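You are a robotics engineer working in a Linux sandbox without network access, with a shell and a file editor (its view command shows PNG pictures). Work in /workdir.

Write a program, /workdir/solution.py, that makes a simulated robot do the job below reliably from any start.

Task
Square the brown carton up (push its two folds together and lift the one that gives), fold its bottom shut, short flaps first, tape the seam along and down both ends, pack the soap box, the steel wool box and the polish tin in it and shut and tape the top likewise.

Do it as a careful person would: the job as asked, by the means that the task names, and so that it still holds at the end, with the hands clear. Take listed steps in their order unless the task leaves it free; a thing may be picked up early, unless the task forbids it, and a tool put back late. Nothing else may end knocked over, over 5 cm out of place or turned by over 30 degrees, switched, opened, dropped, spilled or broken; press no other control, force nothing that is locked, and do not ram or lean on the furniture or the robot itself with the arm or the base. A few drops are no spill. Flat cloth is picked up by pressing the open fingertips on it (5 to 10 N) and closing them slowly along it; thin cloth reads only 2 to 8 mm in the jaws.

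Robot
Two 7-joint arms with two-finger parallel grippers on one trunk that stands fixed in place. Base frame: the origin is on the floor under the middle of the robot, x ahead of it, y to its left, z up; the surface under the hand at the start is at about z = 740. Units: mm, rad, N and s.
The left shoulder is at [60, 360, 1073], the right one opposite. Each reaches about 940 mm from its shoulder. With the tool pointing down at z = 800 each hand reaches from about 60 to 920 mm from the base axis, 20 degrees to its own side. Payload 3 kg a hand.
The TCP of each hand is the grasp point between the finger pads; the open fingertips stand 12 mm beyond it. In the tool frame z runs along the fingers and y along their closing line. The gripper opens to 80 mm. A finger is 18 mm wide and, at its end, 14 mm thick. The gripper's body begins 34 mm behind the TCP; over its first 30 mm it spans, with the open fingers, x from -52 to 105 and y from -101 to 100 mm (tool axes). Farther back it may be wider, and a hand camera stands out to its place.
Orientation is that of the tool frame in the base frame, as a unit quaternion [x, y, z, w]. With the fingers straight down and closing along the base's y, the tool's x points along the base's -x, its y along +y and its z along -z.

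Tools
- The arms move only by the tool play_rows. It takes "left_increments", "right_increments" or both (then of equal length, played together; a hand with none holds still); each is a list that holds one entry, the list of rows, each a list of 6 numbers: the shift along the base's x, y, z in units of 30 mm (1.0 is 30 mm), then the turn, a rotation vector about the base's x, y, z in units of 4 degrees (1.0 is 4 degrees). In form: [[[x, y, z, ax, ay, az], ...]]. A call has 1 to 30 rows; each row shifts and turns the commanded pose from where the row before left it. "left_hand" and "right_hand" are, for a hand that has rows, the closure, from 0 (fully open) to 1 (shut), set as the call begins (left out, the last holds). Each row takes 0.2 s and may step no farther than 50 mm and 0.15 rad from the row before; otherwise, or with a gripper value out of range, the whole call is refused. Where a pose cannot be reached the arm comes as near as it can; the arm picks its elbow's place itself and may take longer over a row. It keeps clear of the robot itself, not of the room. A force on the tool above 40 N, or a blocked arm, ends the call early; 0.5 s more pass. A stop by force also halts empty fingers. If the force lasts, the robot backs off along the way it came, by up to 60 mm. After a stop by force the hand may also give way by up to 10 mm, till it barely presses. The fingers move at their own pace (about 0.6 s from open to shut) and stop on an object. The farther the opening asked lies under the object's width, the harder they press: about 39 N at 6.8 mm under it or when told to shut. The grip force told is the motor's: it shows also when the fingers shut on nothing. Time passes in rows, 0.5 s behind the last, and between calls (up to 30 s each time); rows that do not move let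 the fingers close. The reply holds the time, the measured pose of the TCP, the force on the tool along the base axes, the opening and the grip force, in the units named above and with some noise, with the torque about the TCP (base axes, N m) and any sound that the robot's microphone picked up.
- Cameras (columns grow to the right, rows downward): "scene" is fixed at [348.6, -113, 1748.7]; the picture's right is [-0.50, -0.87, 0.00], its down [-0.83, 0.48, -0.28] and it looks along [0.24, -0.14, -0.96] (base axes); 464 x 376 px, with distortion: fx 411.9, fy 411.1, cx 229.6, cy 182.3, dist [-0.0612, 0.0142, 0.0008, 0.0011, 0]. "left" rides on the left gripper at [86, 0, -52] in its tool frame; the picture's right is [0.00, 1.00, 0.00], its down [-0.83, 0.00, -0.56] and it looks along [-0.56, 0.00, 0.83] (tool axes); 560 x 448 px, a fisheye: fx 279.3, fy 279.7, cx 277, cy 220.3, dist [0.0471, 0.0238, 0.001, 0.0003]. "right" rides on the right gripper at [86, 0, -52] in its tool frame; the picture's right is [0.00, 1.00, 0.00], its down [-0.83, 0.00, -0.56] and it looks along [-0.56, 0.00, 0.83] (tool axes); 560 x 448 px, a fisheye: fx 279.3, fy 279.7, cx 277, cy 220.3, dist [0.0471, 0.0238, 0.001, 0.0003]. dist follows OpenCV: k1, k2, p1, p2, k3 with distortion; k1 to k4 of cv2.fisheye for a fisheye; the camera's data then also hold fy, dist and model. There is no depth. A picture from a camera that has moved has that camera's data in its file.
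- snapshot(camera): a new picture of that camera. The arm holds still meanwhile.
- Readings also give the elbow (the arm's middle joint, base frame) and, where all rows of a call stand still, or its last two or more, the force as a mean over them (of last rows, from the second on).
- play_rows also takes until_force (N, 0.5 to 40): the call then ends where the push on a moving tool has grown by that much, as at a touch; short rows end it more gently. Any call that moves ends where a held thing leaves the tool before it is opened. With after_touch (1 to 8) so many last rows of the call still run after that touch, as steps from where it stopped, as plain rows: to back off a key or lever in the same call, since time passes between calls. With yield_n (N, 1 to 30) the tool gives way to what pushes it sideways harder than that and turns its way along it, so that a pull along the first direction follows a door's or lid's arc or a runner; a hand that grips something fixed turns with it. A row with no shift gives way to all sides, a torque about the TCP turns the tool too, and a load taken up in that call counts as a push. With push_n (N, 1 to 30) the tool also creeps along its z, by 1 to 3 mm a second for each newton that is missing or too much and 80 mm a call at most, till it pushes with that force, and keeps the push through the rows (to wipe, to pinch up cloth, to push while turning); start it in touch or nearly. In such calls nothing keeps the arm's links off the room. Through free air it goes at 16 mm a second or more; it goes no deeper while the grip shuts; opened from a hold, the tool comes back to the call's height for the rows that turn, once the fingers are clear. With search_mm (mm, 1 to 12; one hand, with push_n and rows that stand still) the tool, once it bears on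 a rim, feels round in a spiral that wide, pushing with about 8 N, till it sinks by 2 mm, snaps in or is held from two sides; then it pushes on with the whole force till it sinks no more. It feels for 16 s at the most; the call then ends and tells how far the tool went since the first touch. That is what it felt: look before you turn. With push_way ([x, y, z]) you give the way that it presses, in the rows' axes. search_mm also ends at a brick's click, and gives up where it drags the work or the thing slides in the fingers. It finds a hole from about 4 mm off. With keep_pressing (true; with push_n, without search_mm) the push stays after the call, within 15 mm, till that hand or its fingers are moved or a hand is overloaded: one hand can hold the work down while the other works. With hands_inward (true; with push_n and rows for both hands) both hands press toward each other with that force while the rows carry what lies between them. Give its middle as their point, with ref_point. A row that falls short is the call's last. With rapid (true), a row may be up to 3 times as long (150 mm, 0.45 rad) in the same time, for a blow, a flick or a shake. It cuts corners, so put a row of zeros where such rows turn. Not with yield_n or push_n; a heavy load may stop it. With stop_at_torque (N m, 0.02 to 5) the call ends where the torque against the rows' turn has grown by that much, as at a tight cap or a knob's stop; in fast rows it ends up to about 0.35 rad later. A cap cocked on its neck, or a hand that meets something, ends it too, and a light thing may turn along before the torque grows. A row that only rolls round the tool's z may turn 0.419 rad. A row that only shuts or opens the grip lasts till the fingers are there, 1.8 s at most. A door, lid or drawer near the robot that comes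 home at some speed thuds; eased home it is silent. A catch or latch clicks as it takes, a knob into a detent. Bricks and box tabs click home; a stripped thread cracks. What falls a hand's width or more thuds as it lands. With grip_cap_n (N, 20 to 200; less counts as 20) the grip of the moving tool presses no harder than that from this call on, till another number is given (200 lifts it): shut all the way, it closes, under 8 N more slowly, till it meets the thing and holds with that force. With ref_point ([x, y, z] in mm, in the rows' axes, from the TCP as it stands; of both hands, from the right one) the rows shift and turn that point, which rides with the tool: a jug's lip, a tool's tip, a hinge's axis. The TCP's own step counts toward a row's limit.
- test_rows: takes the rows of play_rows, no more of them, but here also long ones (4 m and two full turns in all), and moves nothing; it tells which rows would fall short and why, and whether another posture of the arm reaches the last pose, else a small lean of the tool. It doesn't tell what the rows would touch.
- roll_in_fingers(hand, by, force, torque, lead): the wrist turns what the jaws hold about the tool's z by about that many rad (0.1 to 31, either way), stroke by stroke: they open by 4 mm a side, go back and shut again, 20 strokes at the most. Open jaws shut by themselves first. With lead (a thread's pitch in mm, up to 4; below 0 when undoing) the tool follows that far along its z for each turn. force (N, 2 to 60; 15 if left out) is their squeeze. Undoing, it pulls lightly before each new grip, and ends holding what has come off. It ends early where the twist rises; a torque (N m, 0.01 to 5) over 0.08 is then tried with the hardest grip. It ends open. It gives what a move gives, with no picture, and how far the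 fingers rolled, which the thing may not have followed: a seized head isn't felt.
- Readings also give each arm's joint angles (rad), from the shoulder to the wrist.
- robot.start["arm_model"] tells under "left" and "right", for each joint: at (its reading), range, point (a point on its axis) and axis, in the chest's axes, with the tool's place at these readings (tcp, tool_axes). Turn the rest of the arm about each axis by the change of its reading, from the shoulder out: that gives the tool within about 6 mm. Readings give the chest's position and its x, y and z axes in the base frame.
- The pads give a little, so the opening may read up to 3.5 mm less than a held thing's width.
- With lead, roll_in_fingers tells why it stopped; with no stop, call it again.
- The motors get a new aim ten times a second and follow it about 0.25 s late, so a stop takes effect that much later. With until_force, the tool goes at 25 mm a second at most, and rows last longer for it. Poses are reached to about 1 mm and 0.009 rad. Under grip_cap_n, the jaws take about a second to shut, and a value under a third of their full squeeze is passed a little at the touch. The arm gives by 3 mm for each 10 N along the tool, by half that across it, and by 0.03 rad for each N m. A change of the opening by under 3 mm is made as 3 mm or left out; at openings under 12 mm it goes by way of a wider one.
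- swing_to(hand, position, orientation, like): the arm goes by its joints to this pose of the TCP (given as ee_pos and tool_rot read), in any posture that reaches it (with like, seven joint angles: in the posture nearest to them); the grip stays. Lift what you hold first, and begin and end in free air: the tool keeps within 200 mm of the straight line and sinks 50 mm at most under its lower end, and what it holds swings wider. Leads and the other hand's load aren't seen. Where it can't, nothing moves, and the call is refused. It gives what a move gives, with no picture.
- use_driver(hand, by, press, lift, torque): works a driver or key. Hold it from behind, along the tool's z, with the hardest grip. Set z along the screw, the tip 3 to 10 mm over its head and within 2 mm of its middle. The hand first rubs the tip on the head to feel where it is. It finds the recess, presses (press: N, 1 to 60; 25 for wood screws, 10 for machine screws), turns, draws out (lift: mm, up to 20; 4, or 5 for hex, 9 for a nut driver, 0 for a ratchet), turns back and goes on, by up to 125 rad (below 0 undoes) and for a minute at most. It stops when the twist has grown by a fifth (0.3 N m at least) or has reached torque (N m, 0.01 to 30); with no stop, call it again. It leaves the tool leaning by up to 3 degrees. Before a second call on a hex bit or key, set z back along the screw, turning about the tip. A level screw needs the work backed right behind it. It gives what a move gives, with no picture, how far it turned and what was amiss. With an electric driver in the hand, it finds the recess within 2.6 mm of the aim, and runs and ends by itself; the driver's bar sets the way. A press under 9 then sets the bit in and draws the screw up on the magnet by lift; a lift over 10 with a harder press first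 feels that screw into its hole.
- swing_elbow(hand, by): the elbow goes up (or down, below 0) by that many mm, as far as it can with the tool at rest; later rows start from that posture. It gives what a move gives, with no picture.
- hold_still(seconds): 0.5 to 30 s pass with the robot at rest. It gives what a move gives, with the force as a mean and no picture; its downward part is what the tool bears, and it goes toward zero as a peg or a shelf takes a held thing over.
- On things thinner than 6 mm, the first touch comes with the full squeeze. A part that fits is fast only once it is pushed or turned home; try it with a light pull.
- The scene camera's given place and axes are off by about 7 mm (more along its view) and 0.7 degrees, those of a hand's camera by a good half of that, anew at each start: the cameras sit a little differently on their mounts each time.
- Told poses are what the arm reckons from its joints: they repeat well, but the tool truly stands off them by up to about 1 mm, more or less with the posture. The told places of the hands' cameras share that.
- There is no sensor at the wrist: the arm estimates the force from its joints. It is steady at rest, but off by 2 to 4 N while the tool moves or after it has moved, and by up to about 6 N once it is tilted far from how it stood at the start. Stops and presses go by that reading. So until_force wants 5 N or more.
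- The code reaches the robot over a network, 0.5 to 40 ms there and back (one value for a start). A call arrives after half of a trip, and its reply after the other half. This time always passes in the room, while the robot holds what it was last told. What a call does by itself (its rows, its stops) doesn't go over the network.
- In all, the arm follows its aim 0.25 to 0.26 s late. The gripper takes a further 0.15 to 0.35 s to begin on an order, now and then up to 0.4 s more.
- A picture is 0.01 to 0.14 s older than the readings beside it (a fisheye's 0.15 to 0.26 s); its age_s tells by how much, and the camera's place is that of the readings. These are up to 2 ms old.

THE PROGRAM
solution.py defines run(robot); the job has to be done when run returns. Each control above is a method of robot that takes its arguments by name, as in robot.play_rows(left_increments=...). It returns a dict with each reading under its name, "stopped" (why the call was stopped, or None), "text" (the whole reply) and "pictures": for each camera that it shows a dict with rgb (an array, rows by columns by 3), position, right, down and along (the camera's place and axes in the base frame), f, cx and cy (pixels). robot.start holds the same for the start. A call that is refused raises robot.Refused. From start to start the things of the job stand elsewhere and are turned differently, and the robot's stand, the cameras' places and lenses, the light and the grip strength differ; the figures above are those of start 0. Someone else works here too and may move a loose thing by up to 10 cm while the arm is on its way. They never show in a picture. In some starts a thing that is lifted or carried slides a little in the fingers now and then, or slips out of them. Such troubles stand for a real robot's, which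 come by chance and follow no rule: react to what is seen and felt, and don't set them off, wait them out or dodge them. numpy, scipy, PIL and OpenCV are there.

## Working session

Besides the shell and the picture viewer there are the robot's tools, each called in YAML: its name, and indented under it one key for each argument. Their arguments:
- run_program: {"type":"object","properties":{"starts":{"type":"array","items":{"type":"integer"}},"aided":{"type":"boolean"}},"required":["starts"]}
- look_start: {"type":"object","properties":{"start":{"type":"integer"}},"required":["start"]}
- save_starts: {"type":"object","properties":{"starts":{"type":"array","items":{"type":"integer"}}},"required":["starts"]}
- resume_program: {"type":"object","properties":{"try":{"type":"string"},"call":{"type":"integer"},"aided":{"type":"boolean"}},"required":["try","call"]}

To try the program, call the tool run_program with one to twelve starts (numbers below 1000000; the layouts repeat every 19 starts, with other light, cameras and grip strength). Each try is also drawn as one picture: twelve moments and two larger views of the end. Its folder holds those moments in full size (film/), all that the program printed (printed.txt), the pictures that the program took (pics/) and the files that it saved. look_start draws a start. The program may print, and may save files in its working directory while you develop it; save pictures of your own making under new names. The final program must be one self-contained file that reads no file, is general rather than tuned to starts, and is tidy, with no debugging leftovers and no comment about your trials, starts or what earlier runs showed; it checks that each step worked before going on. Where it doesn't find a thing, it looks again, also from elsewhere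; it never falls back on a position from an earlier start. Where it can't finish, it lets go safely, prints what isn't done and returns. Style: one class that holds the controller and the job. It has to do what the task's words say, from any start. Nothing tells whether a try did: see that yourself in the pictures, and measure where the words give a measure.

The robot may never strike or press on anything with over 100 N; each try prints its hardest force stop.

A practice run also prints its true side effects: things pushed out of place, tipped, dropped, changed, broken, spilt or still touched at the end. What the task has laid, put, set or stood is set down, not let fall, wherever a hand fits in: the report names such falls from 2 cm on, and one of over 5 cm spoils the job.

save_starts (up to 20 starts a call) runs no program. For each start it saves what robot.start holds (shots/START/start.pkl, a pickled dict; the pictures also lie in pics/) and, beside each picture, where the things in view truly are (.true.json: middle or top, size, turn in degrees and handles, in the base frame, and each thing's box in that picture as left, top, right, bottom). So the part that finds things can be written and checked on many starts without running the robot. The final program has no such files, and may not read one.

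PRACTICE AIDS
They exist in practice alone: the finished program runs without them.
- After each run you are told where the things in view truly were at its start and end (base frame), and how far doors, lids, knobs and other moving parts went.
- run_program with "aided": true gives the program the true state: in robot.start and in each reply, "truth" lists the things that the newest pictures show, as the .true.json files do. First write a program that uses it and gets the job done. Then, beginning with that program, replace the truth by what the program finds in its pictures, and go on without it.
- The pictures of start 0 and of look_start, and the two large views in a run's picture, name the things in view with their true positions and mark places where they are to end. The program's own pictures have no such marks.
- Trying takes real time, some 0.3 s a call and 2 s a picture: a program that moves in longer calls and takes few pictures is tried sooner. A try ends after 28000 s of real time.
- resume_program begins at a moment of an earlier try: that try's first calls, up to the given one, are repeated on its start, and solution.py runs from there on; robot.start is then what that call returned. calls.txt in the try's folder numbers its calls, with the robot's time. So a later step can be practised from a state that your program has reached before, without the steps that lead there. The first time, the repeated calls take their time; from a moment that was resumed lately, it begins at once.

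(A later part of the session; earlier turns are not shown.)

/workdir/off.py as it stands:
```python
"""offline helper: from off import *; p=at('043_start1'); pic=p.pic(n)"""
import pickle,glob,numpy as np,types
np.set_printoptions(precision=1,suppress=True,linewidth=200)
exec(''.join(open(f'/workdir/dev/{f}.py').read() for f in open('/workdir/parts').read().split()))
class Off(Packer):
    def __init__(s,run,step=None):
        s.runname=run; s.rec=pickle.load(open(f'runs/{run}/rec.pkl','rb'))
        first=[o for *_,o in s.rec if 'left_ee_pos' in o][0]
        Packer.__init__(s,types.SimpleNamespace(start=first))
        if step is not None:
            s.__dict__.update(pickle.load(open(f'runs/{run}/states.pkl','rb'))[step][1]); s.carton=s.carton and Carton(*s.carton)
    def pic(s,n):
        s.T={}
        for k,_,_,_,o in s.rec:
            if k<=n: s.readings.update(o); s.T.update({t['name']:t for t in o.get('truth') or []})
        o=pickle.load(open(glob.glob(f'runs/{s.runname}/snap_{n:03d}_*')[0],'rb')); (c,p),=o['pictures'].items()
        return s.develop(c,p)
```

run_program:
  starts: [76,77,78,79,80,81,82,83,85,86]

```text
start 76: the program ran to its end; ended at 764 s after 382 calls; force stops 0; side effects: none; picture: runs/072_start76/film.png
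truly, at the start (base frame, mm): brown carton middle [503.0, -245.0, 742.0], turned -79.0 degrees; soap box middle [667.0, -18.0, 757.0], turned 109.0 degrees; brown carton inside top [459.0, -254.0, 818.0], turned -79.0 degrees; steel wool box middle [487.0, -31.0, 760.0], turned 38.0 degrees; polish tin middle [499.0, 118.0, 756.0], turned -109.0 degrees; brown carton back bottom flap middle [443.0, -409.0, 751.0], turned to 0.0 degrees (shut 90.0, open 0.0); brown carton back wall middle [531.0, -393.0, 751.0], turned to 178.0 degrees (shut 90.0, open 0.0); red tape gun middle [574.0, -586.0, 769.0], turned 10.0 degrees; brown carton back top flap middle [618.0, -376.0, 751.0], turned to 0.0 degrees (shut 90.0, open 0.0); brown carton front bottom flap middle [415.0, -262.0, 742.0], turned to 0.0 degrees (shut 90.0, open 0.0); brown carton left bottom flap middle [413.0, -227.0, 748.0], turned to 0.0 degrees (shut 90.0, open 0.0); brown carton left wall middle [496.0, -211.0, 748.0], turned to 2.0 degrees (shut 90.0, open 0.0); brown carton front top flap middle [590.0, -229.0, 742.0], turned to 0.0 degrees (shut 90.0, open 0.0); brown carton left top flap middle [580.0, -195.0, 748.0], turned to 0.0 degrees (shut 90.0, open 0.0); orange cloth middle [763.0, 180.0, 766.0], its own corners [[837.0, 143.0, 743.0], [753.0, 228.0, 743.0], [665.0, 235.0, 743.0], [762.0, 56.0, 743.0]], 28% lying open
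truly, at the end (base frame, mm): brown carton middle [480.0, 82.0, 792.0], turned 16.0 degrees; brown carton left top flap middle [430.0, -11.0, 839.0], turned to 90.0 degrees (shut 90.0, open 0.0); brown carton front top flap middle [491.0, 46.0, 843.0], turned to 90.3 degrees (shut 90.0, open 0.0); brown carton back top flap middle [512.0, -29.0, 843.0], turned to 90.2 degrees (shut 90.0, open 0.0); brown carton left wall middle [394.0, -22.0, 792.0], turned to 89.7 degrees (shut 90.0, open 0.0); brown carton back wall middle [522.0, -66.0, 792.0], turned to 90.3 degrees (shut 90.0, open 0.0); brown carton right top flap middle [572.0, 28.0, 839.0], turned to 90.0 degrees (shut 90.0, open 0.0); orange cloth middle [763.0, 180.0, 766.0], its own corners [[837.0, 143.0, 743.0], [753.0, 228.0, 743.0], [665.0, 235.0, 743.0], [762.0, 56.0, 743.0]], 28% lying open
truly, parts that move: brown carton back bottom flap turns from 90 (shut) to 0 (open) degrees: 0 at the start, 0 to 90.3 on the way, 90 at the end; brown carton back wall turns from 90 (shut) to 0 (open) degrees: 178 at the start, 45 to 178 on the way, 90.3 at the end; brown carton back top flap turns from 90 (shut) to 0 (open) degrees: 0 at the start, -74.3 to 90.3 on the way, 90.2 at the end; brown carton front bottom flap turns from 90 (shut) to 0 (open) degrees: 0 at the start, -1.9 to 90.3 on the way, 90 at the end; brown carton left bottom flap turns from 90 (shut) to 0 (open) degrees: 0 at the start, 0 to 140.6 on the way, 89.7 at the end; brown carton left wall turns from 90 (shut) to 0 (open) degrees: 2 at the start, 2 to 135 on the way, 89.7 at the end; brown carton front top flap turns from 90 (shut) to 0 (open) degrees: 0 at the start, -73.5 to 90.3 on the way, 90.3 at the end; brown carton left top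 flap turns from 90 (shut) to 0 (open) degrees: 0 at the start, -3.9 to 133.5 on the way, 90 at the end
The carton is packed and taped.

start 77: the program ran to its end; ended at 780 s after 384 calls; force stops 0; side effects: none; picture: runs/072_start77/film.png
truly, at the start (base frame, mm): brown carton middle [638.0, -104.0, 742.0], turned -111.0 degrees; soap box middle [642.0, 129.0, 757.0], turned 114.0 degrees; brown carton inside top [596.0, -88.0, 818.0], turned -111.0 degrees; steel wool box middle [500.0, 129.0, 760.0], turned -99.0 degrees; polish tin middle [532.0, 297.0, 756.0], turned -150.0 degrees; brown carton back bottom flap middle [502.0, -212.0, 751.0], turned to 0.0 degrees (shut 90.0, open 0.0); brown carton back wall middle [585.0, -244.0, 751.0], turned to 178.0 degrees (shut 90.0, open 0.0); brown carton front bottom flap middle [555.0, -72.0, 742.0], turned to 0.0 degrees (shut 90.0, open 0.0); brown carton back top flap middle [668.0, -275.0, 751.0], turned to 0.0 degrees (shut 90.0, open 0.0); brown carton left bottom flap middle [571.0, -41.0, 748.0], turned to 0.0 degrees (shut 90.0, open 0.0); brown carton left wall middle [650.0, -71.0, 748.0], turned to 2.0 degrees (shut 90.0, open 0.0); brown carton front top flap middle [721.0, -135.0, 742.0], turned to 0.0 degrees (shut 90.0, open 0.0); brown carton left top flap middle [730.0, -101.0, 748.0], turned to 0.0 degrees (shut 90.0, open 0.0); red tape gun middle [674.0, -436.0, 769.0], turned 10.0 degrees
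truly, at the end (base frame, mm): brown carton middle [504.0, 82.0, 792.0], turned 15.0 degrees; brown carton left top flap middle [454.0, -11.0, 839.0], turned to 90.0 degrees (shut 90.0, open 0.0); brown carton front top flap middle [515.0, 46.0, 843.0], turned to 90.3 degrees (shut 90.0, open 0.0); brown carton back top flap middle [536.0, -29.0, 843.0], turned to 90.2 degrees (shut 90.0, open 0.0); brown carton left wall middle [418.0, -22.0, 792.0], turned to 89.4 degrees (shut 90.0, open 0.0); brown carton back wall middle [547.0, -65.0, 792.0], turned to 90.6 degrees (shut 90.0, open 0.0); brown carton right top flap middle [597.0, 28.0, 839.0], turned to 90.0 degrees (shut 90.0, open 0.0)
truly, parts that move: brown carton back bottom flap turns from 90 (shut) to 0 (open) degrees: 0 at the start, 0 to 90.3 on the way, 90 at the end; brown carton back wall turns from 90 (shut) to 0 (open) degrees: 178 at the start, 45 to 178 on the way, 90.6 at the end; brown carton front bottom flap turns from 90 (shut) to 0 (open) degrees: 0 at the start, -1.9 to 90.3 on the way, 90 at the end; brown carton back top flap turns from 90 (shut) to 0 (open) degrees: 0 at the start, -73 to 90.3 on the way, 90.2 at the end; brown carton left bottom flap turns from 90 (shut) to 0 (open) degrees: 0 at the start, 0 to 143.2 on the way, 89.7 at the end; brown carton left wall turns from 90 (shut) to 0 (open) degrees: 2 at the start, 2 to 135 on the way, 89.4 at the end; brown carton front top flap turns from 90 (shut) to 0 (open) degrees: 0 at the start, -72.6 to 90.3 on the way, 90.3 at the end; brown carton left top flap turns from 90 (shut) to 0 (open) degrees: 0 at the start, -5.7 to 130.5 on the way, 90 at the end
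The carton is packed and taped.

start 78: the program ran to its end; ended at 871 s after 444 calls; force stops 0; side effects: none; picture: runs/072_start78/film.png
truly, at the start (base frame, mm): brown carton middle [641.0, -180.0, 742.0], turned -105.0 degrees; soap box middle [749.0, 34.0, 757.0], turned -2.0 degrees; brown carton inside top [598.0, -168.0, 818.0], turned -105.0 degrees; steel wool box middle [636.0, 163.0, 760.0], turned -76.0 degrees; polish tin middle [529.0, -4.0, 756.0], turned 131.0 degrees; brown carton back bottom flap middle [516.0, -301.0, 751.0], turned to 0.0 degrees (shut 90.0, open 0.0); brown carton back wall middle [602.0, -324.0, 751.0], turned to 178.0 degrees (shut 90.0, open 0.0); brown carton front bottom flap middle [555.0, -157.0, 742.0], turned to 0.0 degrees (shut 90.0, open 0.0); brown carton left bottom flap middle [568.0, -124.0, 748.0], turned to 0.0 degrees (shut 90.0, open 0.0); brown carton left wall middle [650.0, -146.0, 748.0], turned to 2.0 degrees (shut 90.0, open 0.0); brown carton back top flap middle [688.0, -348.0, 751.0], turned to 0.0 degrees (shut 90.0, open 0.0); brown carton front top flap middle [727.0, -203.0, 742.0], turned to 0.0 degrees (shut 90.0, open 0.0); brown carton left top flap middle [732.0, -168.0, 748.0], turned to 0.0 degrees (shut 90.0, open 0.0); red tape gun middle [674.0, -536.0, 769.0], turned 10.0 degrees; orange cloth middle [863.0, 230.0, 766.0], its own corners [[937.0, 193.0, 743.0], [853.0, 278.0, 743.0], [765.0, 285.0, 743.0], [862.0, 106.0, 743.0]], 28% lying open
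truly, at the end (base frame, mm): brown carton middle [506.0, 81.0, 792.0], turned 16.0 degrees; brown carton left top flap middle [458.0, -13.0, 839.0], turned to 90.0 degrees (shut 90.0, open 0.0); brown carton front top flap middle [517.0, 44.0, 843.0], turned to 90.3 degrees (shut 90.0, open 0.0); brown carton back top flap middle [540.0, -29.0, 843.0], turned to 90.2 degrees (shut 90.0, open 0.0); brown carton left wall middle [421.0, -25.0, 792.0], turned to 89.3 degrees (shut 90.0, open 0.0); brown carton back wall middle [551.0, -66.0, 792.0], turned to 90.7 degrees (shut 90.0, open 0.0); brown carton right top flap middle [599.0, 28.0, 839.0], turned to 90.0 degrees (shut 90.0, open 0.0); brown carton right wall middle [636.0, 39.0, 792.0], turned to 89.3 degrees (shut 90.0, open 0.0)
truly, parts that move: brown carton back bottom flap turns from 90 (shut) to 0 (open) degrees: 0 at the start, 0 to 90.3 on the way, 90 at the end; brown carton back wall turns from 90 (shut) to 0 (open) degrees: 178 at the start, 45 to 178 on the way, 90.7 at the end; brown carton front bottom flap turns from 90 (shut) to 0 (open) degrees: 0 at the start, -1.9 to 90.3 on the way, 90 at the end; brown carton left bottom flap turns from 90 (shut) to 0 (open) degrees: 0 at the start, 0 to 143.9 on the way, 89.7 at the end; brown carton left wall turns from 90 (shut) to 0 (open) degrees: 2 at the start, 2 to 135 on the way, 89.3 at the end; brown carton back top flap turns from 90 (shut) to 0 (open) degrees: 0 at the start, -73.6 to 90.3 on the way, 90.2 at the end; brown carton front top flap turns from 90 (shut) to 0 (open) degrees: 0 at the start, -72.8 to 90.3 on the way, 90.3 at the end; brown carton left top flap turns from 90 (shut) to 0 (open) degrees: 0 at the start, -4.7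 to 131.5 on the way, 90 at the end
The carton is packed and taped.

start 79: the program ran to its end; ended at 766 s after 382 calls; force stops 0; side effects: none; picture: runs/072_start79/film.png
truly, at the start (base frame, mm): brown carton middle [498.0, -136.0, 742.0], turned -90.0 degrees; soap box middle [595.0, 85.0, 757.0], turned -90.0 degrees; brown carton inside top [453.0, -136.0, 818.0], turned -90.0 degrees; steel wool box middle [312.0, 101.0, 760.0], turned 78.0 degrees; polish tin middle [562.0, 205.0, 756.0], turned 74.0 degrees; brown carton back wall middle [498.0, -286.0, 751.0], turned to 178.0 degrees (shut 90.0, open 0.0); brown carton back top flap middle [586.0, -286.0, 751.0], turned to 0.0 degrees (shut 90.0, open 0.0); brown carton left wall middle [498.0, -101.0, 748.0], turned to 2.0 degrees (shut 90.0, open 0.0); brown carton front top flap middle [587.0, -136.0, 742.0], turned to 0.0 degrees (shut 90.0, open 0.0); brown carton back bottom flap middle [409.0, -286.0, 751.0], turned to 0.0 degrees (shut 90.0, open 0.0); brown carton left top flap middle [583.0, -101.0, 748.0], turned to 0.0 degrees (shut 90.0, open 0.0); brown carton front bottom flap middle [409.0, -136.0, 742.0], turned to 0.0 degrees (shut 90.0, open 0.0); brown carton left bottom flap middle [413.0, -101.0, 748.0], turned to 0.0 degrees (shut 90.0, open 0.0); carton leaflet middle [789.0, -180.0, 873.0], turned -90.0 degrees; red tape gun middle [524.0, -486.0, 769.0], turned 10.0 degrees; orange cloth middle [713.0, 280.0, 766.0], its own corners [[787.0, 243.0, 743.0], [703.0, 328.0, 743.0], [615.0, 335.0, 743.0], [712.0, 156.0, 743.0]], 28% lying open
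truly, at the end (base frame, mm): brown carton middle [474.0, 81.0, 792.0], turned 15.0 degrees; brown carton left top flap middle [423.0, -12.0, 839.0], turned to 90.0 degrees (shut 90.0, open 0.0); brown carton front top flap middle [484.0, 44.0, 843.0], turned to 90.3 degrees (shut 90.0, open 0.0); brown carton back top flap middle [505.0, -30.0, 843.0], turned to 90.2 degrees (shut 90.0, open 0.0); brown carton left wall middle [386.0, -22.0, 792.0], turned to 89.4 degrees (shut 90.0, open 0.0); brown carton back wall middle [515.0, -67.0, 792.0], turned to 90.6 degrees (shut 90.0, open 0.0); brown carton right top flap middle [566.0, 25.0, 839.0], turned to 90.0 degrees (shut 90.0, open 0.0); orange cloth middle [713.0, 280.0, 766.0], its own corners [[787.0, 243.0, 743.0], [703.0, 328.0, 743.0], [615.0, 335.0, 743.0], [712.0, 156.0, 743.0]], 28% lying open; carton leaflet middle [789.0, -180.0, 873.0], turned -90.0 degrees
truly, parts that move: brown carton back wall turns from 90 (shut) to 0 (open) degrees: 178 at the start, 45 to 178 on the way, 90.6 at the end; brown carton back top flap turns from 90 (shut) to 0 (open) degrees: 0 at the start, -72.3 to 90.3 on the way, 90.2 at the end; brown carton left wall turns from 90 (shut) to 0 (open) degrees: 2 at the start, 2 to 135 on the way, 89.4 at the end; brown carton front top flap turns from 90 (shut) to 0 (open) degrees: 0 at the start, -73.2 to 90.3 on the way, 90.3 at the end; brown carton back bottom flap turns from 90 (shut) to 0 (open) degrees: 0 at the start, 0 to 90.3 on the way, 90 at the end; brown carton left top flap turns from 90 (shut) to 0 (open) degrees: 0 at the start, -5 to 130.7 on the way, 90 at the end; brown carton front bottom flap turns from 90 (shut) to 0 (open) degrees: 0 at the start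, -1.9 to 90.3 on the way, 90 at the end; brown carton left bottom flap turns from 90 (shut) to 0 (open) degrees: 0 at the start, 0 to 145 on the way, 89.7 at the end
The carton is packed and taped.

start 80: the program ran to its end; ended at 1904 s after 996 calls; force stops 0; side effects: none; picture: runs/072_start80/film.png
truly, at the start (base frame, mm): brown carton middle [570.0, -93.0, 742.0], turned -67.0 degrees; soap box middle [550.0, 175.0, 757.0], turned -143.0 degrees; brown carton inside top [529.0, -110.0, 818.0], turned -67.0 degrees; steel wool box middle [770.0, 112.0, 760.0], turned -83.0 degrees; polish tin middle [425.0, 245.0, 756.0], turned 68.0 degrees; brown carton back wall middle [628.0, -231.0, 751.0], turned to 178.0 degrees (shut 90.0, open 0.0); brown carton back bottom flap middle [546.0, -266.0, 751.0], turned to 0.0 degrees (shut 90.0, open 0.0); red tape gun middle [624.0, -436.0, 769.0], turned 10.0 degrees; brown carton back top flap middle [710.0, -197.0, 751.0], turned to 0.0 degrees (shut 90.0, open 0.0); brown carton front bottom flap middle [488.0, -128.0, 742.0], turned to 0.0 degrees (shut 90.0, open 0.0); brown carton left bottom flap middle [478.0, -94.0, 748.0], turned to 0.0 degrees (shut 90.0, open 0.0); brown carton left wall middle [556.0, -61.0, 748.0], turned to 2.0 degrees (shut 90.0, open 0.0); brown carton front top flap middle [652.0, -59.0, 742.0], turned to 0.0 degrees (shut 90.0, open 0.0); brown carton left top flap middle [635.0, -28.0, 748.0], turned to 0.0 degrees (shut 90.0, open 0.0)
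truly, at the end (base frame, mm): brown carton middle [462.0, 92.0, 792.0], turned 24.0 degrees; brown carton front top flap middle [478.0, 57.0, 843.0], turned to 90.2 degrees (shut 90.0, open 0.0); brown carton left top flap middle [426.0, -8.0, 839.0], turned to 89.9 degrees (shut 90.0, open 0.0); brown carton back top flap middle [509.0, -14.0, 843.0], turned to 90.0 degrees (shut 90.0, open 0.0); brown carton right top flap middle [561.0, 51.0, 839.0], turned to 89.9 degrees (shut 90.0, open 0.0); brown carton left wall middle [391.0, -23.0, 792.0], turned to 89.8 degrees (shut 90.0, open 0.0); brown carton back wall middle [524.0, -49.0, 792.0], turned to 90.2 degrees (shut 90.0, open 0.0); red tape gun middle [595.0, -66.0, 817.0], turned -54.0 degrees; brown carton right wall middle [596.0, 66.0, 792.0], turned to 89.8 degrees (shut 90.0, open 0.0)
truly, parts that move: brown carton back wall turns from 90 (shut) to 0 (open) degrees: 178 at the start, 45 to 178 on the way, 90.2 at the end; brown carton back bottom flap turns from 90 (shut) to 0 (open) degrees: 0 at the start, 0 to 90.3 on the way, 90 at the end; brown carton back top flap turns from 90 (shut) to 0 (open) degrees: 0 at the start, -73.4 to 90.3 on the way, 90 at the end; brown carton front bottom flap turns from 90 (shut) to 0 (open) degrees: 0 at the start, -1.9 to 90.3 on the way, 90 at the end; brown carton left bottom flap turns from 90 (shut) to 0 (open) degrees: 0 at the start, 0 to 141.9 on the way, 89.7 at the end; brown carton left wall turns from 90 (shut) to 0 (open) degrees: 2 at the start, 2 to 135 on the way, 89.8 at the end; brown carton front top flap turns from 90 (shut) to 0 (open) degrees: 0 at the start, -73 to 90.3 on the way, 90.2 at the end; brown carton left top flap turns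 from 90 (shut) to 0 (open) degrees: 0 at the start, -4.4 to 131.7 on the way, 89.9 at the end
Stopped: the tape gun does not lie right. Not done: putting the tape gun back.

start 81: the program ran to its end; ended at 951 s after 499 calls; force stops 0; side effects: none; picture: runs/072_start81/film.png
truly, at the start (base frame, mm): brown carton middle [458.0, -188.0, 742.0], turned -66.0 degrees; soap box middle [558.0, 33.0, 757.0], turned -25.0 degrees; brown carton inside top [417.0, -206.0, 818.0], turned -66.0 degrees; steel wool box middle [405.0, 148.0, 760.0], turned 173.0 degrees; polish tin middle [668.0, 81.0, 756.0], turned -11.0 degrees; brown carton back wall middle [518.0, -325.0, 751.0], turned to 178.0 degrees (shut 90.0, open 0.0); brown carton back bottom flap middle [437.0, -361.0, 751.0], turned to 0.0 degrees (shut 90.0, open 0.0); red tape gun middle [574.0, -536.0, 769.0], turned 10.0 degrees; brown carton back top flap middle [600.0, -289.0, 751.0], turned to 0.0 degrees (shut 90.0, open 0.0); brown carton left top flap middle [521.0, -122.0, 748.0], turned to 0.0 degrees (shut 90.0, open 0.0); brown carton front bottom flap middle [376.0, -224.0, 742.0], turned to 0.0 degrees (shut 90.0, open 0.0); brown carton left wall middle [444.0, -156.0, 748.0], turned to 2.0 degrees (shut 90.0, open 0.0); brown carton front top flap middle [539.0, -152.0, 742.0], turned to 0.0 degrees (shut 90.0, open 0.0); brown carton left bottom flap middle [366.0, -190.0, 748.0], turned to 0.0 degrees (shut 90.0, open 0.0); carton leaflet middle [781.0, -222.0, 873.0], turned -89.0 degrees; orange cloth middle [763.0, 230.0, 766.0], its own corners [[837.0, 193.0, 743.0], [753.0, 278.0, 743.0], [665.0, 285.0, 743.0], [762.0, 106.0, 743.0]], 28% lying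 open
truly, at the end (base frame, mm): brown carton middle [480.0, 81.0, 792.0], turned 15.0 degrees; brown carton left top flap middle [430.0, -12.0, 839.0], turned to 90.0 degrees (shut 90.0, open 0.0); brown carton front top flap middle [490.0, 44.0, 843.0], turned to 90.3 degrees (shut 90.0, open 0.0); brown carton back top flap middle [512.0, -30.0, 843.0], turned to 90.2 degrees (shut 90.0, open 0.0); brown carton left wall middle [394.0, -23.0, 792.0], turned to 89.4 degrees (shut 90.0, open 0.0); brown carton back wall middle [523.0, -67.0, 792.0], turned to 90.6 degrees (shut 90.0, open 0.0); brown carton right top flap middle [572.0, 27.0, 839.0], turned to 90.0 degrees (shut 90.0, open 0.0); brown carton right wall middle [609.0, 37.0, 792.0], turned to 89.4 degrees (shut 90.0, open 0.0); carton leaflet middle [781.0, -222.0, 873.0], turned -89.0 degrees; orange cloth middle [763.0, 230.0, 766.0], its own corners [[837.0, 193.0, 743.0], [753.0, 278.0, 743.0], [665.0, 285.0, 743.0], [762.0, 106.0, 743.0]], 28% lying open
truly, parts that move: brown carton back wall turns from 90 (shut) to 0 (open) degrees: 178 at the start, 45 to 178 on the way, 90.6 at the end; brown carton back bottom flap turns from 90 (shut) to 0 (open) degrees: 0 at the start, 0 to 90.3 on the way, 90 at the end; brown carton back top flap turns from 90 (shut) to 0 (open) degrees: 0 at the start, -72.6 to 90.3 on the way, 90.2 at the end; brown carton left top flap turns from 90 (shut) to 0 (open) degrees: 0 at the start, -6.1 to 131.2 on the way, 90 at the end; brown carton front bottom flap turns from 90 (shut) to 0 (open) degrees: 0 at the start, -1.9 to 90.3 on the way, 90 at the end; brown carton left wall turns from 90 (shut) to 0 (open) degrees: 2 at the start, 2 to 135 on the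 way, 89.4 at the end; brown carton front top flap turns from 90 (shut) to 0 (open) degrees: 0 at the start, -72.5 to 90.3 on the way, 90.3 at the end; brown carton left bottom flap turns from 90 (shut) to 0 (open) degrees: 0 at the start, 0 to 145.1 on the way, 89.7 at the end
The carton is packed and taped.

start 82: the program ran to its end; ended at 762 s after 380 calls; force stops 0; side effects: none; picture: runs/072_start82/film.png
truly, at the start (base frame, mm): brown carton middle [541.0, -51.0, 742.0], turned -111.0 degrees; soap box middle [746.0, 198.0, 757.0], turned -65.0 degrees; brown carton inside top [500.0, -36.0, 818.0], turned -111.0 degrees; steel wool box middle [542.0, 336.0, 760.0], turned 19.0 degrees; polish tin middle [578.0, 176.0, 756.0], turned 75.0 degrees; brown carton back top flap middle [571.0, -223.0, 751.0], turned to 0.0 degrees (shut 90.0, open 0.0); brown carton back wall middle [488.0, -192.0, 751.0], turned to 178.0 degrees (shut 90.0, open 0.0); brown carton front top flap middle [624.0, -83.0, 742.0], turned to 0.0 degrees (shut 90.0, open 0.0); brown carton left top flap middle [633.0, -49.0, 748.0], turned to 0.0 degrees (shut 90.0, open 0.0); red tape gun middle [624.0, -386.0, 769.0], turned 10.0 degrees; brown carton left wall middle [554.0, -19.0, 748.0], turned to 2.0 degrees (shut 90.0, open 0.0); brown carton back bottom flap middle [405.0, -160.0, 751.0], turned to 0.0 degrees (shut 90.0, open 0.0); brown carton left bottom flap middle [474.0, 11.0, 748.0], turned to 0.0 degrees (shut 90.0, open 0.0); orange cloth middle [813.0, 380.0, 766.0], its own corners [[887.0, 343.0, 743.0], [803.0, 428.0, 743.0], [715.0, 435.0, 743.0], [812.0, 256.0, 743.0]], 28% lying open; brown carton front bottom flap middle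 [458.0, -20.0, 742.0], turned to 0.0 degrees (shut 90.0, open 0.0)
truly, at the end (base frame, mm): brown carton middle [477.0, 82.0, 792.0], turned 14.0 degrees; brown carton left top flap middle [424.0, -10.0, 839.0], turned to 90.0 degrees (shut 90.0, open 0.0); brown carton front top flap middle [486.0, 45.0, 843.0], turned to 90.3 degrees (shut 90.0, open 0.0); brown carton back top flap middle [506.0, -30.0, 843.0], turned to 90.2 degrees (shut 90.0, open 0.0); brown carton left wall middle [387.0, -20.0, 792.0], turned to 89.5 degrees (shut 90.0, open 0.0); brown carton back wall middle [515.0, -67.0, 792.0], turned to 90.5 degrees (shut 90.0, open 0.0); brown carton right top flap middle [568.0, 25.0, 839.0], turned to 90.0 degrees (shut 90.0, open 0.0); brown carton right wall middle [605.0, 34.0, 792.0], turned to 89.5 degrees (shut 90.0, open 0.0); red tape gun middle [624.0, -387.0, 769.0], turned 11.0 degrees
truly, parts that move: brown carton back top flap turns from 90 (shut) to 0 (open) degrees: 0 at the start, -72.5 to 90.3 on the way, 90.2 at the end; brown carton back wall turns from 90 (shut) to 0 (open) degrees: 178 at the start, 45 to 178 on the way, 90.5 at the end; brown carton front top flap turns from 90 (shut) to 0 (open) degrees: 0 at the start, -72.9 to 90.3 on the way, 90.3 at the end; brown carton left top flap turns from 90 (shut) to 0 (open) degrees: 0 at the start, -4.3 to 132 on the way, 90 at the end; brown carton left wall turns from 90 (shut) to 0 (open) degrees: 2 at the start, 2 to 135 on the way, 89.5 at the end; brown carton back bottom flap turns from 90 (shut) to 0 (open) degrees: 0 at the start, 0 to 90.3 on the way, 90 at the end; brown carton left bottom flap turns from 90 (shut) to 0 (open) degrees: 0 at the start, 0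 to 141.2 on the way, 89.7 at the end; brown carton front bottom flap turns from 90 (shut) to 0 (open) degrees: 0 at the start, -1.9 to 90.3 on the way, 90 at the end
The carton is packed and taped.

start 83: the program ran to its end; ended at 792 s after 404 calls; force stops 0; side effects: none; picture: runs/072_start83/film.png
truly, at the start (base frame, mm): brown carton middle [596.0, -46.0, 742.0], turned -65.0 degrees; soap box middle [791.0, 126.0, 757.0], turned 63.0 degrees; brown carton inside top [556.0, -64.0, 818.0], turned -65.0 degrees; steel wool box middle [671.0, 261.0, 760.0], turned -85.0 degrees; polish tin middle [499.0, 141.0, 756.0], turned 133.0 degrees; brown carton back bottom flap middle [578.0, -219.0, 751.0], turned to 0.0 degrees (shut 90.0, open 0.0); brown carton back wall middle [659.0, -182.0, 751.0], turned to 178.0 degrees (shut 90.0, open 0.0); red tape gun middle [674.0, -386.0, 769.0], turned 10.0 degrees; brown carton back top flap middle [740.0, -144.0, 751.0], turned to 0.0 degrees (shut 90.0, open 0.0); brown carton front bottom flap middle [516.0, -83.0, 742.0], turned to 0.0 degrees (shut 90.0, open 0.0); brown carton left wall middle [581.0, -14.0, 748.0], turned to 2.0 degrees (shut 90.0, open 0.0); brown carton left top flap middle [659.0, 22.0, 748.0], turned to 0.0 degrees (shut 90.0, open 0.0); brown carton left bottom flap middle [504.0, -49.0, 748.0], turned to 0.0 degrees (shut 90.0, open 0.0); brown carton front top flap middle [677.0, -8.0, 742.0], turned to 0.0 degrees (shut 90.0, open 0.0)
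truly, at the end (base frame, mm): brown carton middle [509.0, 83.0, 792.0], turned 14.0 degrees; brown carton left top flap middle [457.0, -10.0, 839.0], turned to 90.0 degrees (shut 90.0, open 0.0); brown carton front top flap middle [518.0, 46.0, 843.0], turned to 90.3 degrees (shut 90.0, open 0.0); brown carton back top flap middle [539.0, -29.0, 843.0], turned to 90.2 degrees (shut 90.0, open 0.0); brown carton left wall middle [420.0, -19.0, 792.0], turned to 89.5 degrees (shut 90.0, open 0.0); brown carton back wall middle [548.0, -66.0, 792.0], turned to 90.5 degrees (shut 90.0, open 0.0); brown carton right top flap middle [600.0, 26.0, 839.0], turned to 90.0 degrees (shut 90.0, open 0.0); brown carton right wall middle [637.0, 36.0, 792.0], turned to 89.5 degrees (shut 90.0, open 0.0); red tape gun middle [674.0, -385.0, 769.0], turned 11.0 degrees
truly, parts that move: brown carton back bottom flap turns from 90 (shut) to 0 (open) degrees: 0 at the start, 0 to 90.3 on the way, 90 at the end; brown carton back wall turns from 90 (shut) to 0 (open) degrees: 178 at the start, 45 to 178 on the way, 90.5 at the end; brown carton back top flap turns from 90 (shut) to 0 (open) degrees: 0 at the start, -73.3 to 90.3 on the way, 90.2 at the end; brown carton front bottom flap turns from 90 (shut) to 0 (open) degrees: 0 at the start, -2 to 90.3 on the way, 90 at the end; brown carton left wall turns from 90 (shut) to 0 (open) degrees: 2 at the start, 2 to 135 on the way, 89.5 at the end; brown carton left top flap turns from 90 (shut) to 0 (open) degrees: 0 at the start, -5.9 to 132.4 on the way, 90 at the end; brown carton left bottom flap turns from 90 (shut) to 0 (open) degrees: 0 at the start, 0 to 146.1 on the way, 89.7 at the end; brown carton front top flap turns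 from 90 (shut) to 0 (open) degrees: 0 at the start, -73.2 to 90.3 on the way, 90.3 at the end
The carton is packed and taped.

start 85: the program ran to its end; ended at 837 s after 423 calls; force stops 0; side effects: none; picture: runs/072_start85/film.png
truly, at the start (base frame, mm): brown carton middle [593.0, -142.0, 742.0], turned -113.0 degrees; soap box middle [681.0, 79.0, 757.0], turned -169.0 degrees; brown carton inside top [552.0, -125.0, 818.0], turned -113.0 degrees; steel wool box middle [537.0, 79.0, 760.0], turned 134.0 degrees; polish tin middle [403.0, -63.0, 756.0], turned -105.0 degrees; brown carton back wall middle [534.0, -280.0, 751.0], turned to 178.0 degrees (shut 90.0, open 0.0); brown carton back bottom flap middle [452.0, -245.0, 751.0], turned to 0.0 degrees (shut 90.0, open 0.0); brown carton back top flap middle [616.0, -315.0, 751.0], turned to 0.0 degrees (shut 90.0, open 0.0); brown carton front bottom flap middle [512.0, -107.0, 742.0], turned to 0.0 degrees (shut 90.0, open 0.0); brown carton left wall middle [607.0, -110.0, 748.0], turned to 2.0 degrees (shut 90.0, open 0.0); brown carton left bottom flap middle [529.0, -76.0, 748.0], turned to 0.0 degrees (shut 90.0, open 0.0); brown carton front top flap middle [675.0, -177.0, 742.0], turned to 0.0 degrees (shut 90.0, open 0.0); brown carton left top flap middle [685.0, -144.0, 748.0], turned to 0.0 degrees (shut 90.0, open 0.0); orange cloth middle [763.0, 230.0, 766.0], its own corners [[837.0, 193.0, 743.0], [754.0, 277.0, 743.0], [666.0, 285.0, 743.0], [762.0, 106.0, 743.0]], 28% lying open; red tape gun middle [574.0, -536.0, 769.0], turned 10.0 degrees; carton leaflet middle [881.0, -204.0, 873.0], turned -91.0 degrees
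truly, at the end (base frame, mm): brown carton middle [478.0, 78.0, 792.0], turned 16.0 degrees; brown carton left top flap middle [428.0, -15.0, 839.0], turned to 90.0 degrees (shut 90.0, open 0.0); brown carton front top flap middle [488.0, 41.0, 843.0], turned to 90.3 degrees (shut 90.0, open 0.0); brown carton back top flap middle [509.0, -33.0, 843.0], turned to 90.1 degrees (shut 90.0, open 0.0); brown carton left wall middle [391.0, -26.0, 792.0], turned to 89.7 degrees (shut 90.0, open 0.0); brown carton back wall middle [520.0, -70.0, 792.0], turned to 90.3 degrees (shut 90.0, open 0.0); brown carton right top flap middle [570.0, 24.0, 839.0], turned to 90.0 degrees (shut 90.0, open 0.0); brown carton right wall middle [606.0, 34.0, 792.0], turned to 89.7 degrees (shut 90.0, open 0.0); orange cloth middle [763.0, 230.0, 766.0], its own corners [[837.0, 193.0, 743.0], [754.0, 277.0, 743.0], [666.0, 285.0, 743.0], [762.0, 106.0, 743.0]], 28% lying open
truly, parts that move: brown carton back wall turns from 90 (shut) to 0 (open) degrees: 178 at the start, 45 to 178 on the way, 90.3 at the end; brown carton back bottom flap turns from 90 (shut) to 0 (open) degrees: 0 at the start, 0 to 90.3 on the way, 90 at the end; brown carton back top flap turns from 90 (shut) to 0 (open) degrees: 0 at the start, -72.7 to 90.3 on the way, 90.1 at the end; brown carton front bottom flap turns from 90 (shut) to 0 (open) degrees: 0 at the start, -2 to 90.3 on the way, 90 at the end; brown carton left wall turns from 90 (shut) to 0 (open) degrees: 2 at the start, 2 to 135 on the way, 89.7 at the end; brown carton left bottom flap turns from 90 (shut) to 0 (open) degrees: 0 at the start, 0 to 143.9 on the way, 89.7 at the end; brown carton front top flap turns from 90 (shut) to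 0 (open) degrees: 0 at the start, -73.7 to 90.3 on the way, 90.3 at the end; brown carton left top flap turns from 90 (shut) to 0 (open) degrees: 0 at the start, -5.3 to 132.6 on the way, 90 at the end
The carton is packed and taped.

start 86: the program ran to its end; ended at 943 s after 495 calls; force stops 0; side effects: none; picture: runs/072_start86/film.png
truly, at the start (base frame, mm): brown carton middle [489.0, -182.0, 742.0], turned -96.0 degrees; soap box middle [697.0, 60.0, 757.0], turned -21.0 degrees; brown carton inside top [444.0, -178.0, 818.0], turned -96.0 degrees; steel wool box middle [422.0, 26.0, 760.0], turned 142.0 degrees; polish tin middle [509.0, 201.0, 756.0], turned -99.0 degrees; brown carton back top flap middle [562.0, -341.0, 751.0], turned to 0.0 degrees (shut 90.0, open 0.0); brown carton back wall middle [473.0, -332.0, 751.0], turned to 178.0 degrees (shut 90.0, open 0.0); brown carton front top flap middle [577.0, -191.0, 742.0], turned to 0.0 degrees (shut 90.0, open 0.0); brown carton left top flap middle [577.0, -156.0, 748.0], turned to 0.0 degrees (shut 90.0, open 0.0); brown carton left wall middle [492.0, -148.0, 748.0], turned to 2.0 degrees (shut 90.0, open 0.0); brown carton back bottom flap middle [385.0, -323.0, 751.0], turned to 0.0 degrees (shut 90.0, open 0.0); orange cloth middle [763.0, 230.0, 766.0], its own corners [[837.0, 193.0, 743.0], [753.0, 278.0, 743.0], [665.0, 285.0, 743.0], [762.0, 106.0, 743.0]], 28% lying open; brown carton left bottom flap middle [408.0, -139.0, 748.0], turned to 0.0 degrees (shut 90.0, open 0.0); brown carton front bottom flap middle [400.0, -173.0, 742.0], turned to 0.0 degrees (shut 90.0, open 0.0); red tape gun middle [574.0, -536.0, 769.0], turned 10.0 degrees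; carton leaflet middle [888.0, -168.0, 873.0], turned -95.0 degrees
truly, at the end (base frame, mm): brown carton middle [481.0, 66.0, 792.0], turned 16.0 degrees; brown carton left top flap middle [432.0, -28.0, 839.0], turned to 90.0 degrees (shut 90.0, open 0.0); brown carton back top flap middle [513.0, -45.0, 843.0], turned to 90.2 degrees (shut 90.0, open 0.0); brown carton front top flap middle [492.0, 29.0, 843.0], turned to 90.3 degrees (shut 90.0, open 0.0); brown carton left wall middle [395.0, -39.0, 792.0], turned to 89.9 degrees (shut 90.0, open 0.0); brown carton back wall middle [524.0, -82.0, 792.0], turned to 90.1 degrees (shut 90.0, open 0.0); brown carton right top flap middle [573.0, 12.0, 839.0], turned to 90.0 degrees (shut 90.0, open 0.0); orange cloth middle [763.0, 230.0, 766.0], its own corners [[837.0, 193.0, 743.0], [753.0, 278.0, 743.0], [665.0, 285.0, 743.0], [762.0, 106.0, 743.0]], 28% lying open
truly, parts that move: brown carton back top flap turns from 90 (shut) to 0 (open) degrees: 0 at the start, -73.1 to 90.3 on the way, 90.2 at the end; brown carton back wall turns from 90 (shut) to 0 (open) degrees: 178 at the start, 45 to 178 on the way, 90.1 at the end; brown carton front top flap turns from 90 (shut) to 0 (open) degrees: 0 at the start, -73.4 to 90.3 on the way, 90.3 at the end; brown carton left top flap turns from 90 (shut) to 0 (open) degrees: 0 at the start, -4.2 to 131.3 on the way, 90 at the end; brown carton left wall turns from 90 (shut) to 0 (open) degrees: 2 at the start, 2 to 135 on the way, 89.9 at the end; brown carton back bottom flap turns from 90 (shut) to 0 (open) degrees: 0 at the start, 0 to 90.3 on the way, 90 at the end; brown carton left bottom flap turns from 90 (shut) to 0 (open) degrees: 0 at the start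, 0 to 142.2 on the way, 89.7 at the end; brown carton front bottom flap turns from 90 (shut) to 0 (open) degrees: 0 at the start, -1.9 to 90.3 on the way, 90 at the end
The carton is packed and taped.
```

View /workdir/runs/072_start80/film.png

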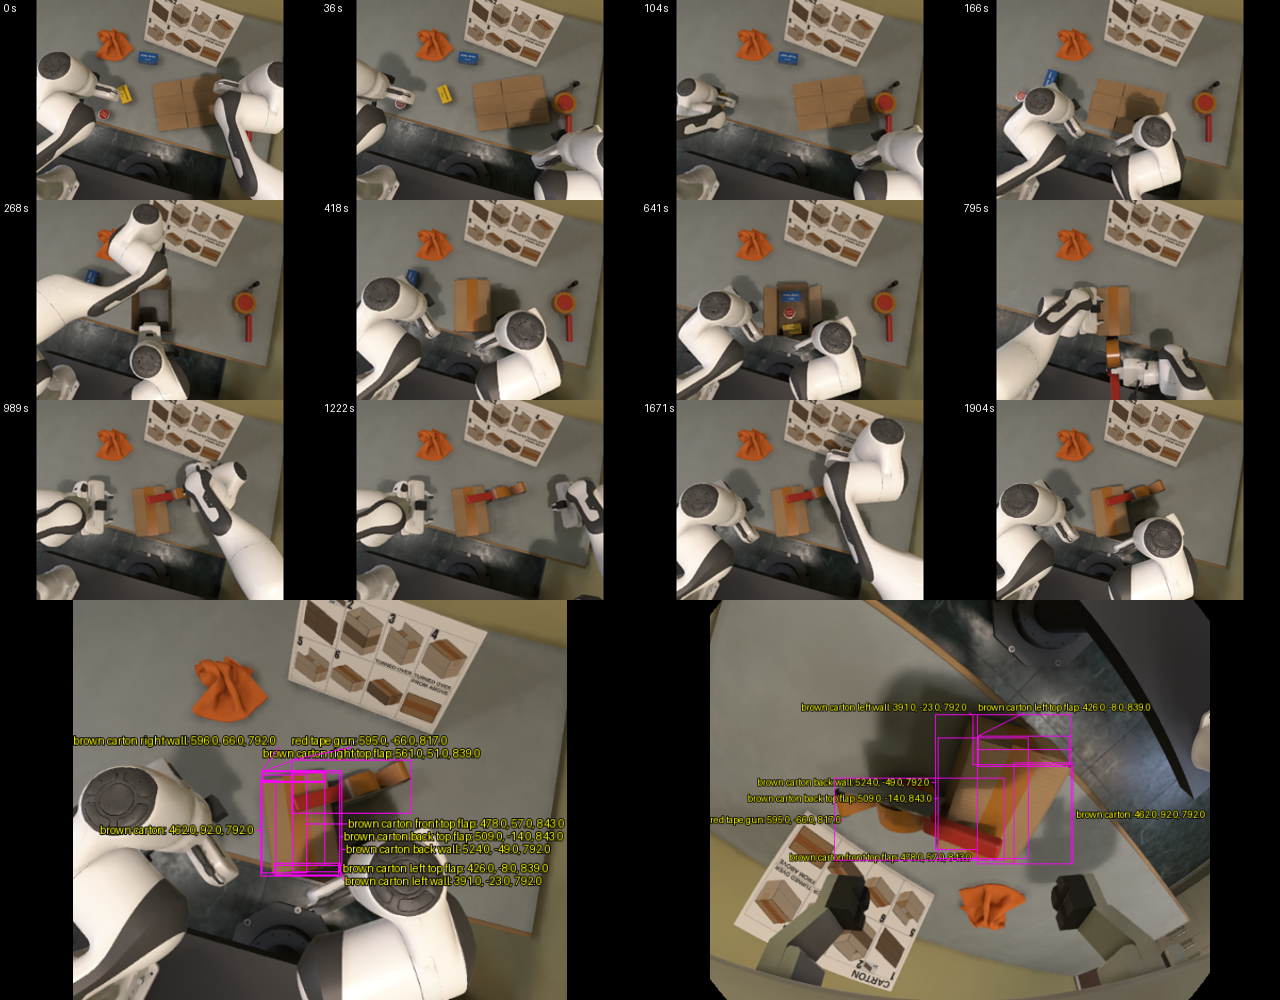

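```bash
cd /workdir; ls runs/072_start80/pics | grep png | sed 's/.png//; s/_right/R/; s/_left/L/; s/_scene/S/' | tr '\n' ' '; echo; head -5 runs/072_start80/calls.txt; grep -v -E "play_rows|snapshot|swing_to" runs/072_start80/calls.txt | tr '\n' ';' | cut -c1-2500; cat pv.py tl.py offp.py
```

```text
000L 000R 000S 004L 005R 008L 009R 010S 012L 033L 034S 036L 038L 041L 061L 062S 064L 066L 069L 081L 084L 097L 099L 1004R 1007R 1010R 1013R 1022R 1025R 1028R 1031R 1041R 1044R 1047R 1050R 112L 116R 127L 128R 131L 132R 134L 135R 137L 138R 162L 163R 175L 176R 189L 190R 202L 203R 215R 216R 220R 225R 258R 263L 264R 265L 266R 268L 270L 284L 285R 296L 297R 307L 308R 310L 312L 333L 334R 337L 342L 344L 365L 366R 368L 374L 376L 391L 392R 394L 408L 409R 426R 427R 431R 436R 471R 474R 477R 480R 490R 493R 496R 499R 509R 512R 515R 518R 527R 530R 534R 537R 553R 556R 559R 562R 572R 575R 578R 581R 591R 594R 597R 600R 609R 612R 615R 618R 635R 638R 641R 644R 654R 657R 660R 663R 672R 675R 678R 681R 691R 694R 697R 700R 717L 718R 719L 720R 722L 724L 731R 734R 737R 740R 749R 752R 755R 758R 768R 771R 774R 777R 786R 789R 792R 795R 812L 813R 816R 819R 822R 825R 834R 837R 840R 843R 853R 856R 859R 862R 871R 874R 877R 880R 897L 898R 901R 904R 907R 910R 919R 922R 925R 928R 937R 941R 944R 947R 956R 959R 962R 965R 981L 982R 985R 988R 992R 995R 
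1 1.8 s play_rows
2 2.9 s swing_to
3 4.0 s swing_to
4 4.0 s snapshot
5 4.1 s snapshot
20 25.3 s swing_elbow;21 26.2 s swing_elbow;43 57.3 s swing_elbow;44 58.1 s swing_elbow;412 815.7 s swing_elbow;491 966.6 s swing_elbow;570 1117.6 s swing_elbow;649 1268.3 s swing_elbow;742 1433.3 s swing_elbow;743 1434.2 s swing_elbow;825 1588.7 s swing_elbow;826 1589.6 s swing_elbow;908 1743.9 s swing_elbow;909 1744.8 s swing_elbow;991 1897.8 s swing_elbow;992 1898.6 s swing_elbow;
#!/usr/bin/env python3
# pv.py RUN_startS cols scale n ... -> v/a.png  (from pics/)
import sys,glob,numpy as np,cv2
r,n,sc=sys.argv[1],int(sys.argv[2]),float(sys.argv[3]); L=[]
for k in sys.argv[4:]:
    f=glob.glob('runs/%s/pics/%03d_*.png'%(r,int(k)))[0]; im=cv2.imread(f); c=f[:-4].split('_')[-1]
    if c!='scene': im=im[::-1,::-1]
    im=cv2.resize(im,(int(560*sc),int(448*sc)),interpolation=cv2.INTER_CUBIC if sc>=0.83 else cv2.INTER_AREA); im=(255*(im/255.)**0.75).astype(np.uint8)
    cv2.putText(im,k+c,(3,14),0,0.5,(0,255,255),1); L.append(im)
while len(L)%n: L.append(L[0]*0)
cv2.imwrite('v/a.png',np.vstack([np.hstack(L[i:i+n]) for i in range(0,len(L),n)]))
"""tl.py RUN... : tape lengths down both ends, from final-build pictures"""
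from offp import *
import sys,os
for run in sys.argv[1:]:
    p=P(run); fs=sorted(os.path.basename(f)[:-5] for f in glob.glob(f'runs/{run}/pics/*.json')); ns=[(int(f[:3]),f[4:]) for f in fs]
    for i in range(len(ns)-5):
        w=ns[i:i+6]
        if [c for _,c in w]==['left','right','left','right','left','left'] and [n-w[0][0] for n,_ in w][:4]==[0,1,2,3] and w[5][0]-w[0][0]<10:
            pics=[p.pic(w[0][0],w[1][0]),p.pic(w[1][0])]
            st='bottom up' if p.pose('left')[0][2]>1080 else 'upright'
            k,m=p.measure(pics,Carton(np.array([p.pose('left')[0][0]+85,10,740.]),15,st,0,SHUT)); p.carton=k; o=[]
            for side,(n,_) in zip((1,-1),w[4:]):
                q=p.pic(n); c=np.array([p.tape_contrast(q,side*114,-u) for u in range(8,90)]); lev=np.median(c[:20])
                o.append((8+int(np.argmax(np.convolve(c,np.ones(3)/3,'same')[1:]<lev/2))+1,int(lev*100)))
            print(run,w[0][0],st,'far %s near %s'%tuple(o))
"""offline from a final-build run's pics: from offp import *; p=P('064_start65'); p.pic(234,other=235)"""
from off import *
import json
from PIL import Image
class P(Packer):
    def __init__(s,run):
        s.runname=run
        st={f'{h}_{k}':v for h in HANDS for k,v in (('ee_pos',[400,900*HANDS[h],1500]),('tool_rot',[0,1,0,0]),('width',80))}
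        Packer.__init__(s,types.SimpleNamespace(start=st))
    def load(s,n):
        f=glob.glob(f'runs/{s.runname}/pics/{n:03d}_*.json')[0]; d=json.load(open(f)); c=f[:-5].split('_')[-1]
        d={k:np.array(v) if isinstance(v,list) else v for k,v in d.items()}; d['rgb']=np.array(Image.open(f[:-5]+'.png').convert('RGB'))
        if c!='scene':
            rot=np.column_stack([d['right'],d['down'],d['along']])@np.column_stack([[0,1,0],[-.829,0,-.559],[-.559,0,.829]]).T
            s.readings[c+'_ee_pos']=d['position']-rot@[86,0,-52]; s.readings[c+'_tool_rot']=Rotation.from_matrix(rot).as_quat()
        return c,d
    def pic(s,n,other=None):
        if other: s.load(other)
        return s.develop(*s.load(n))
```

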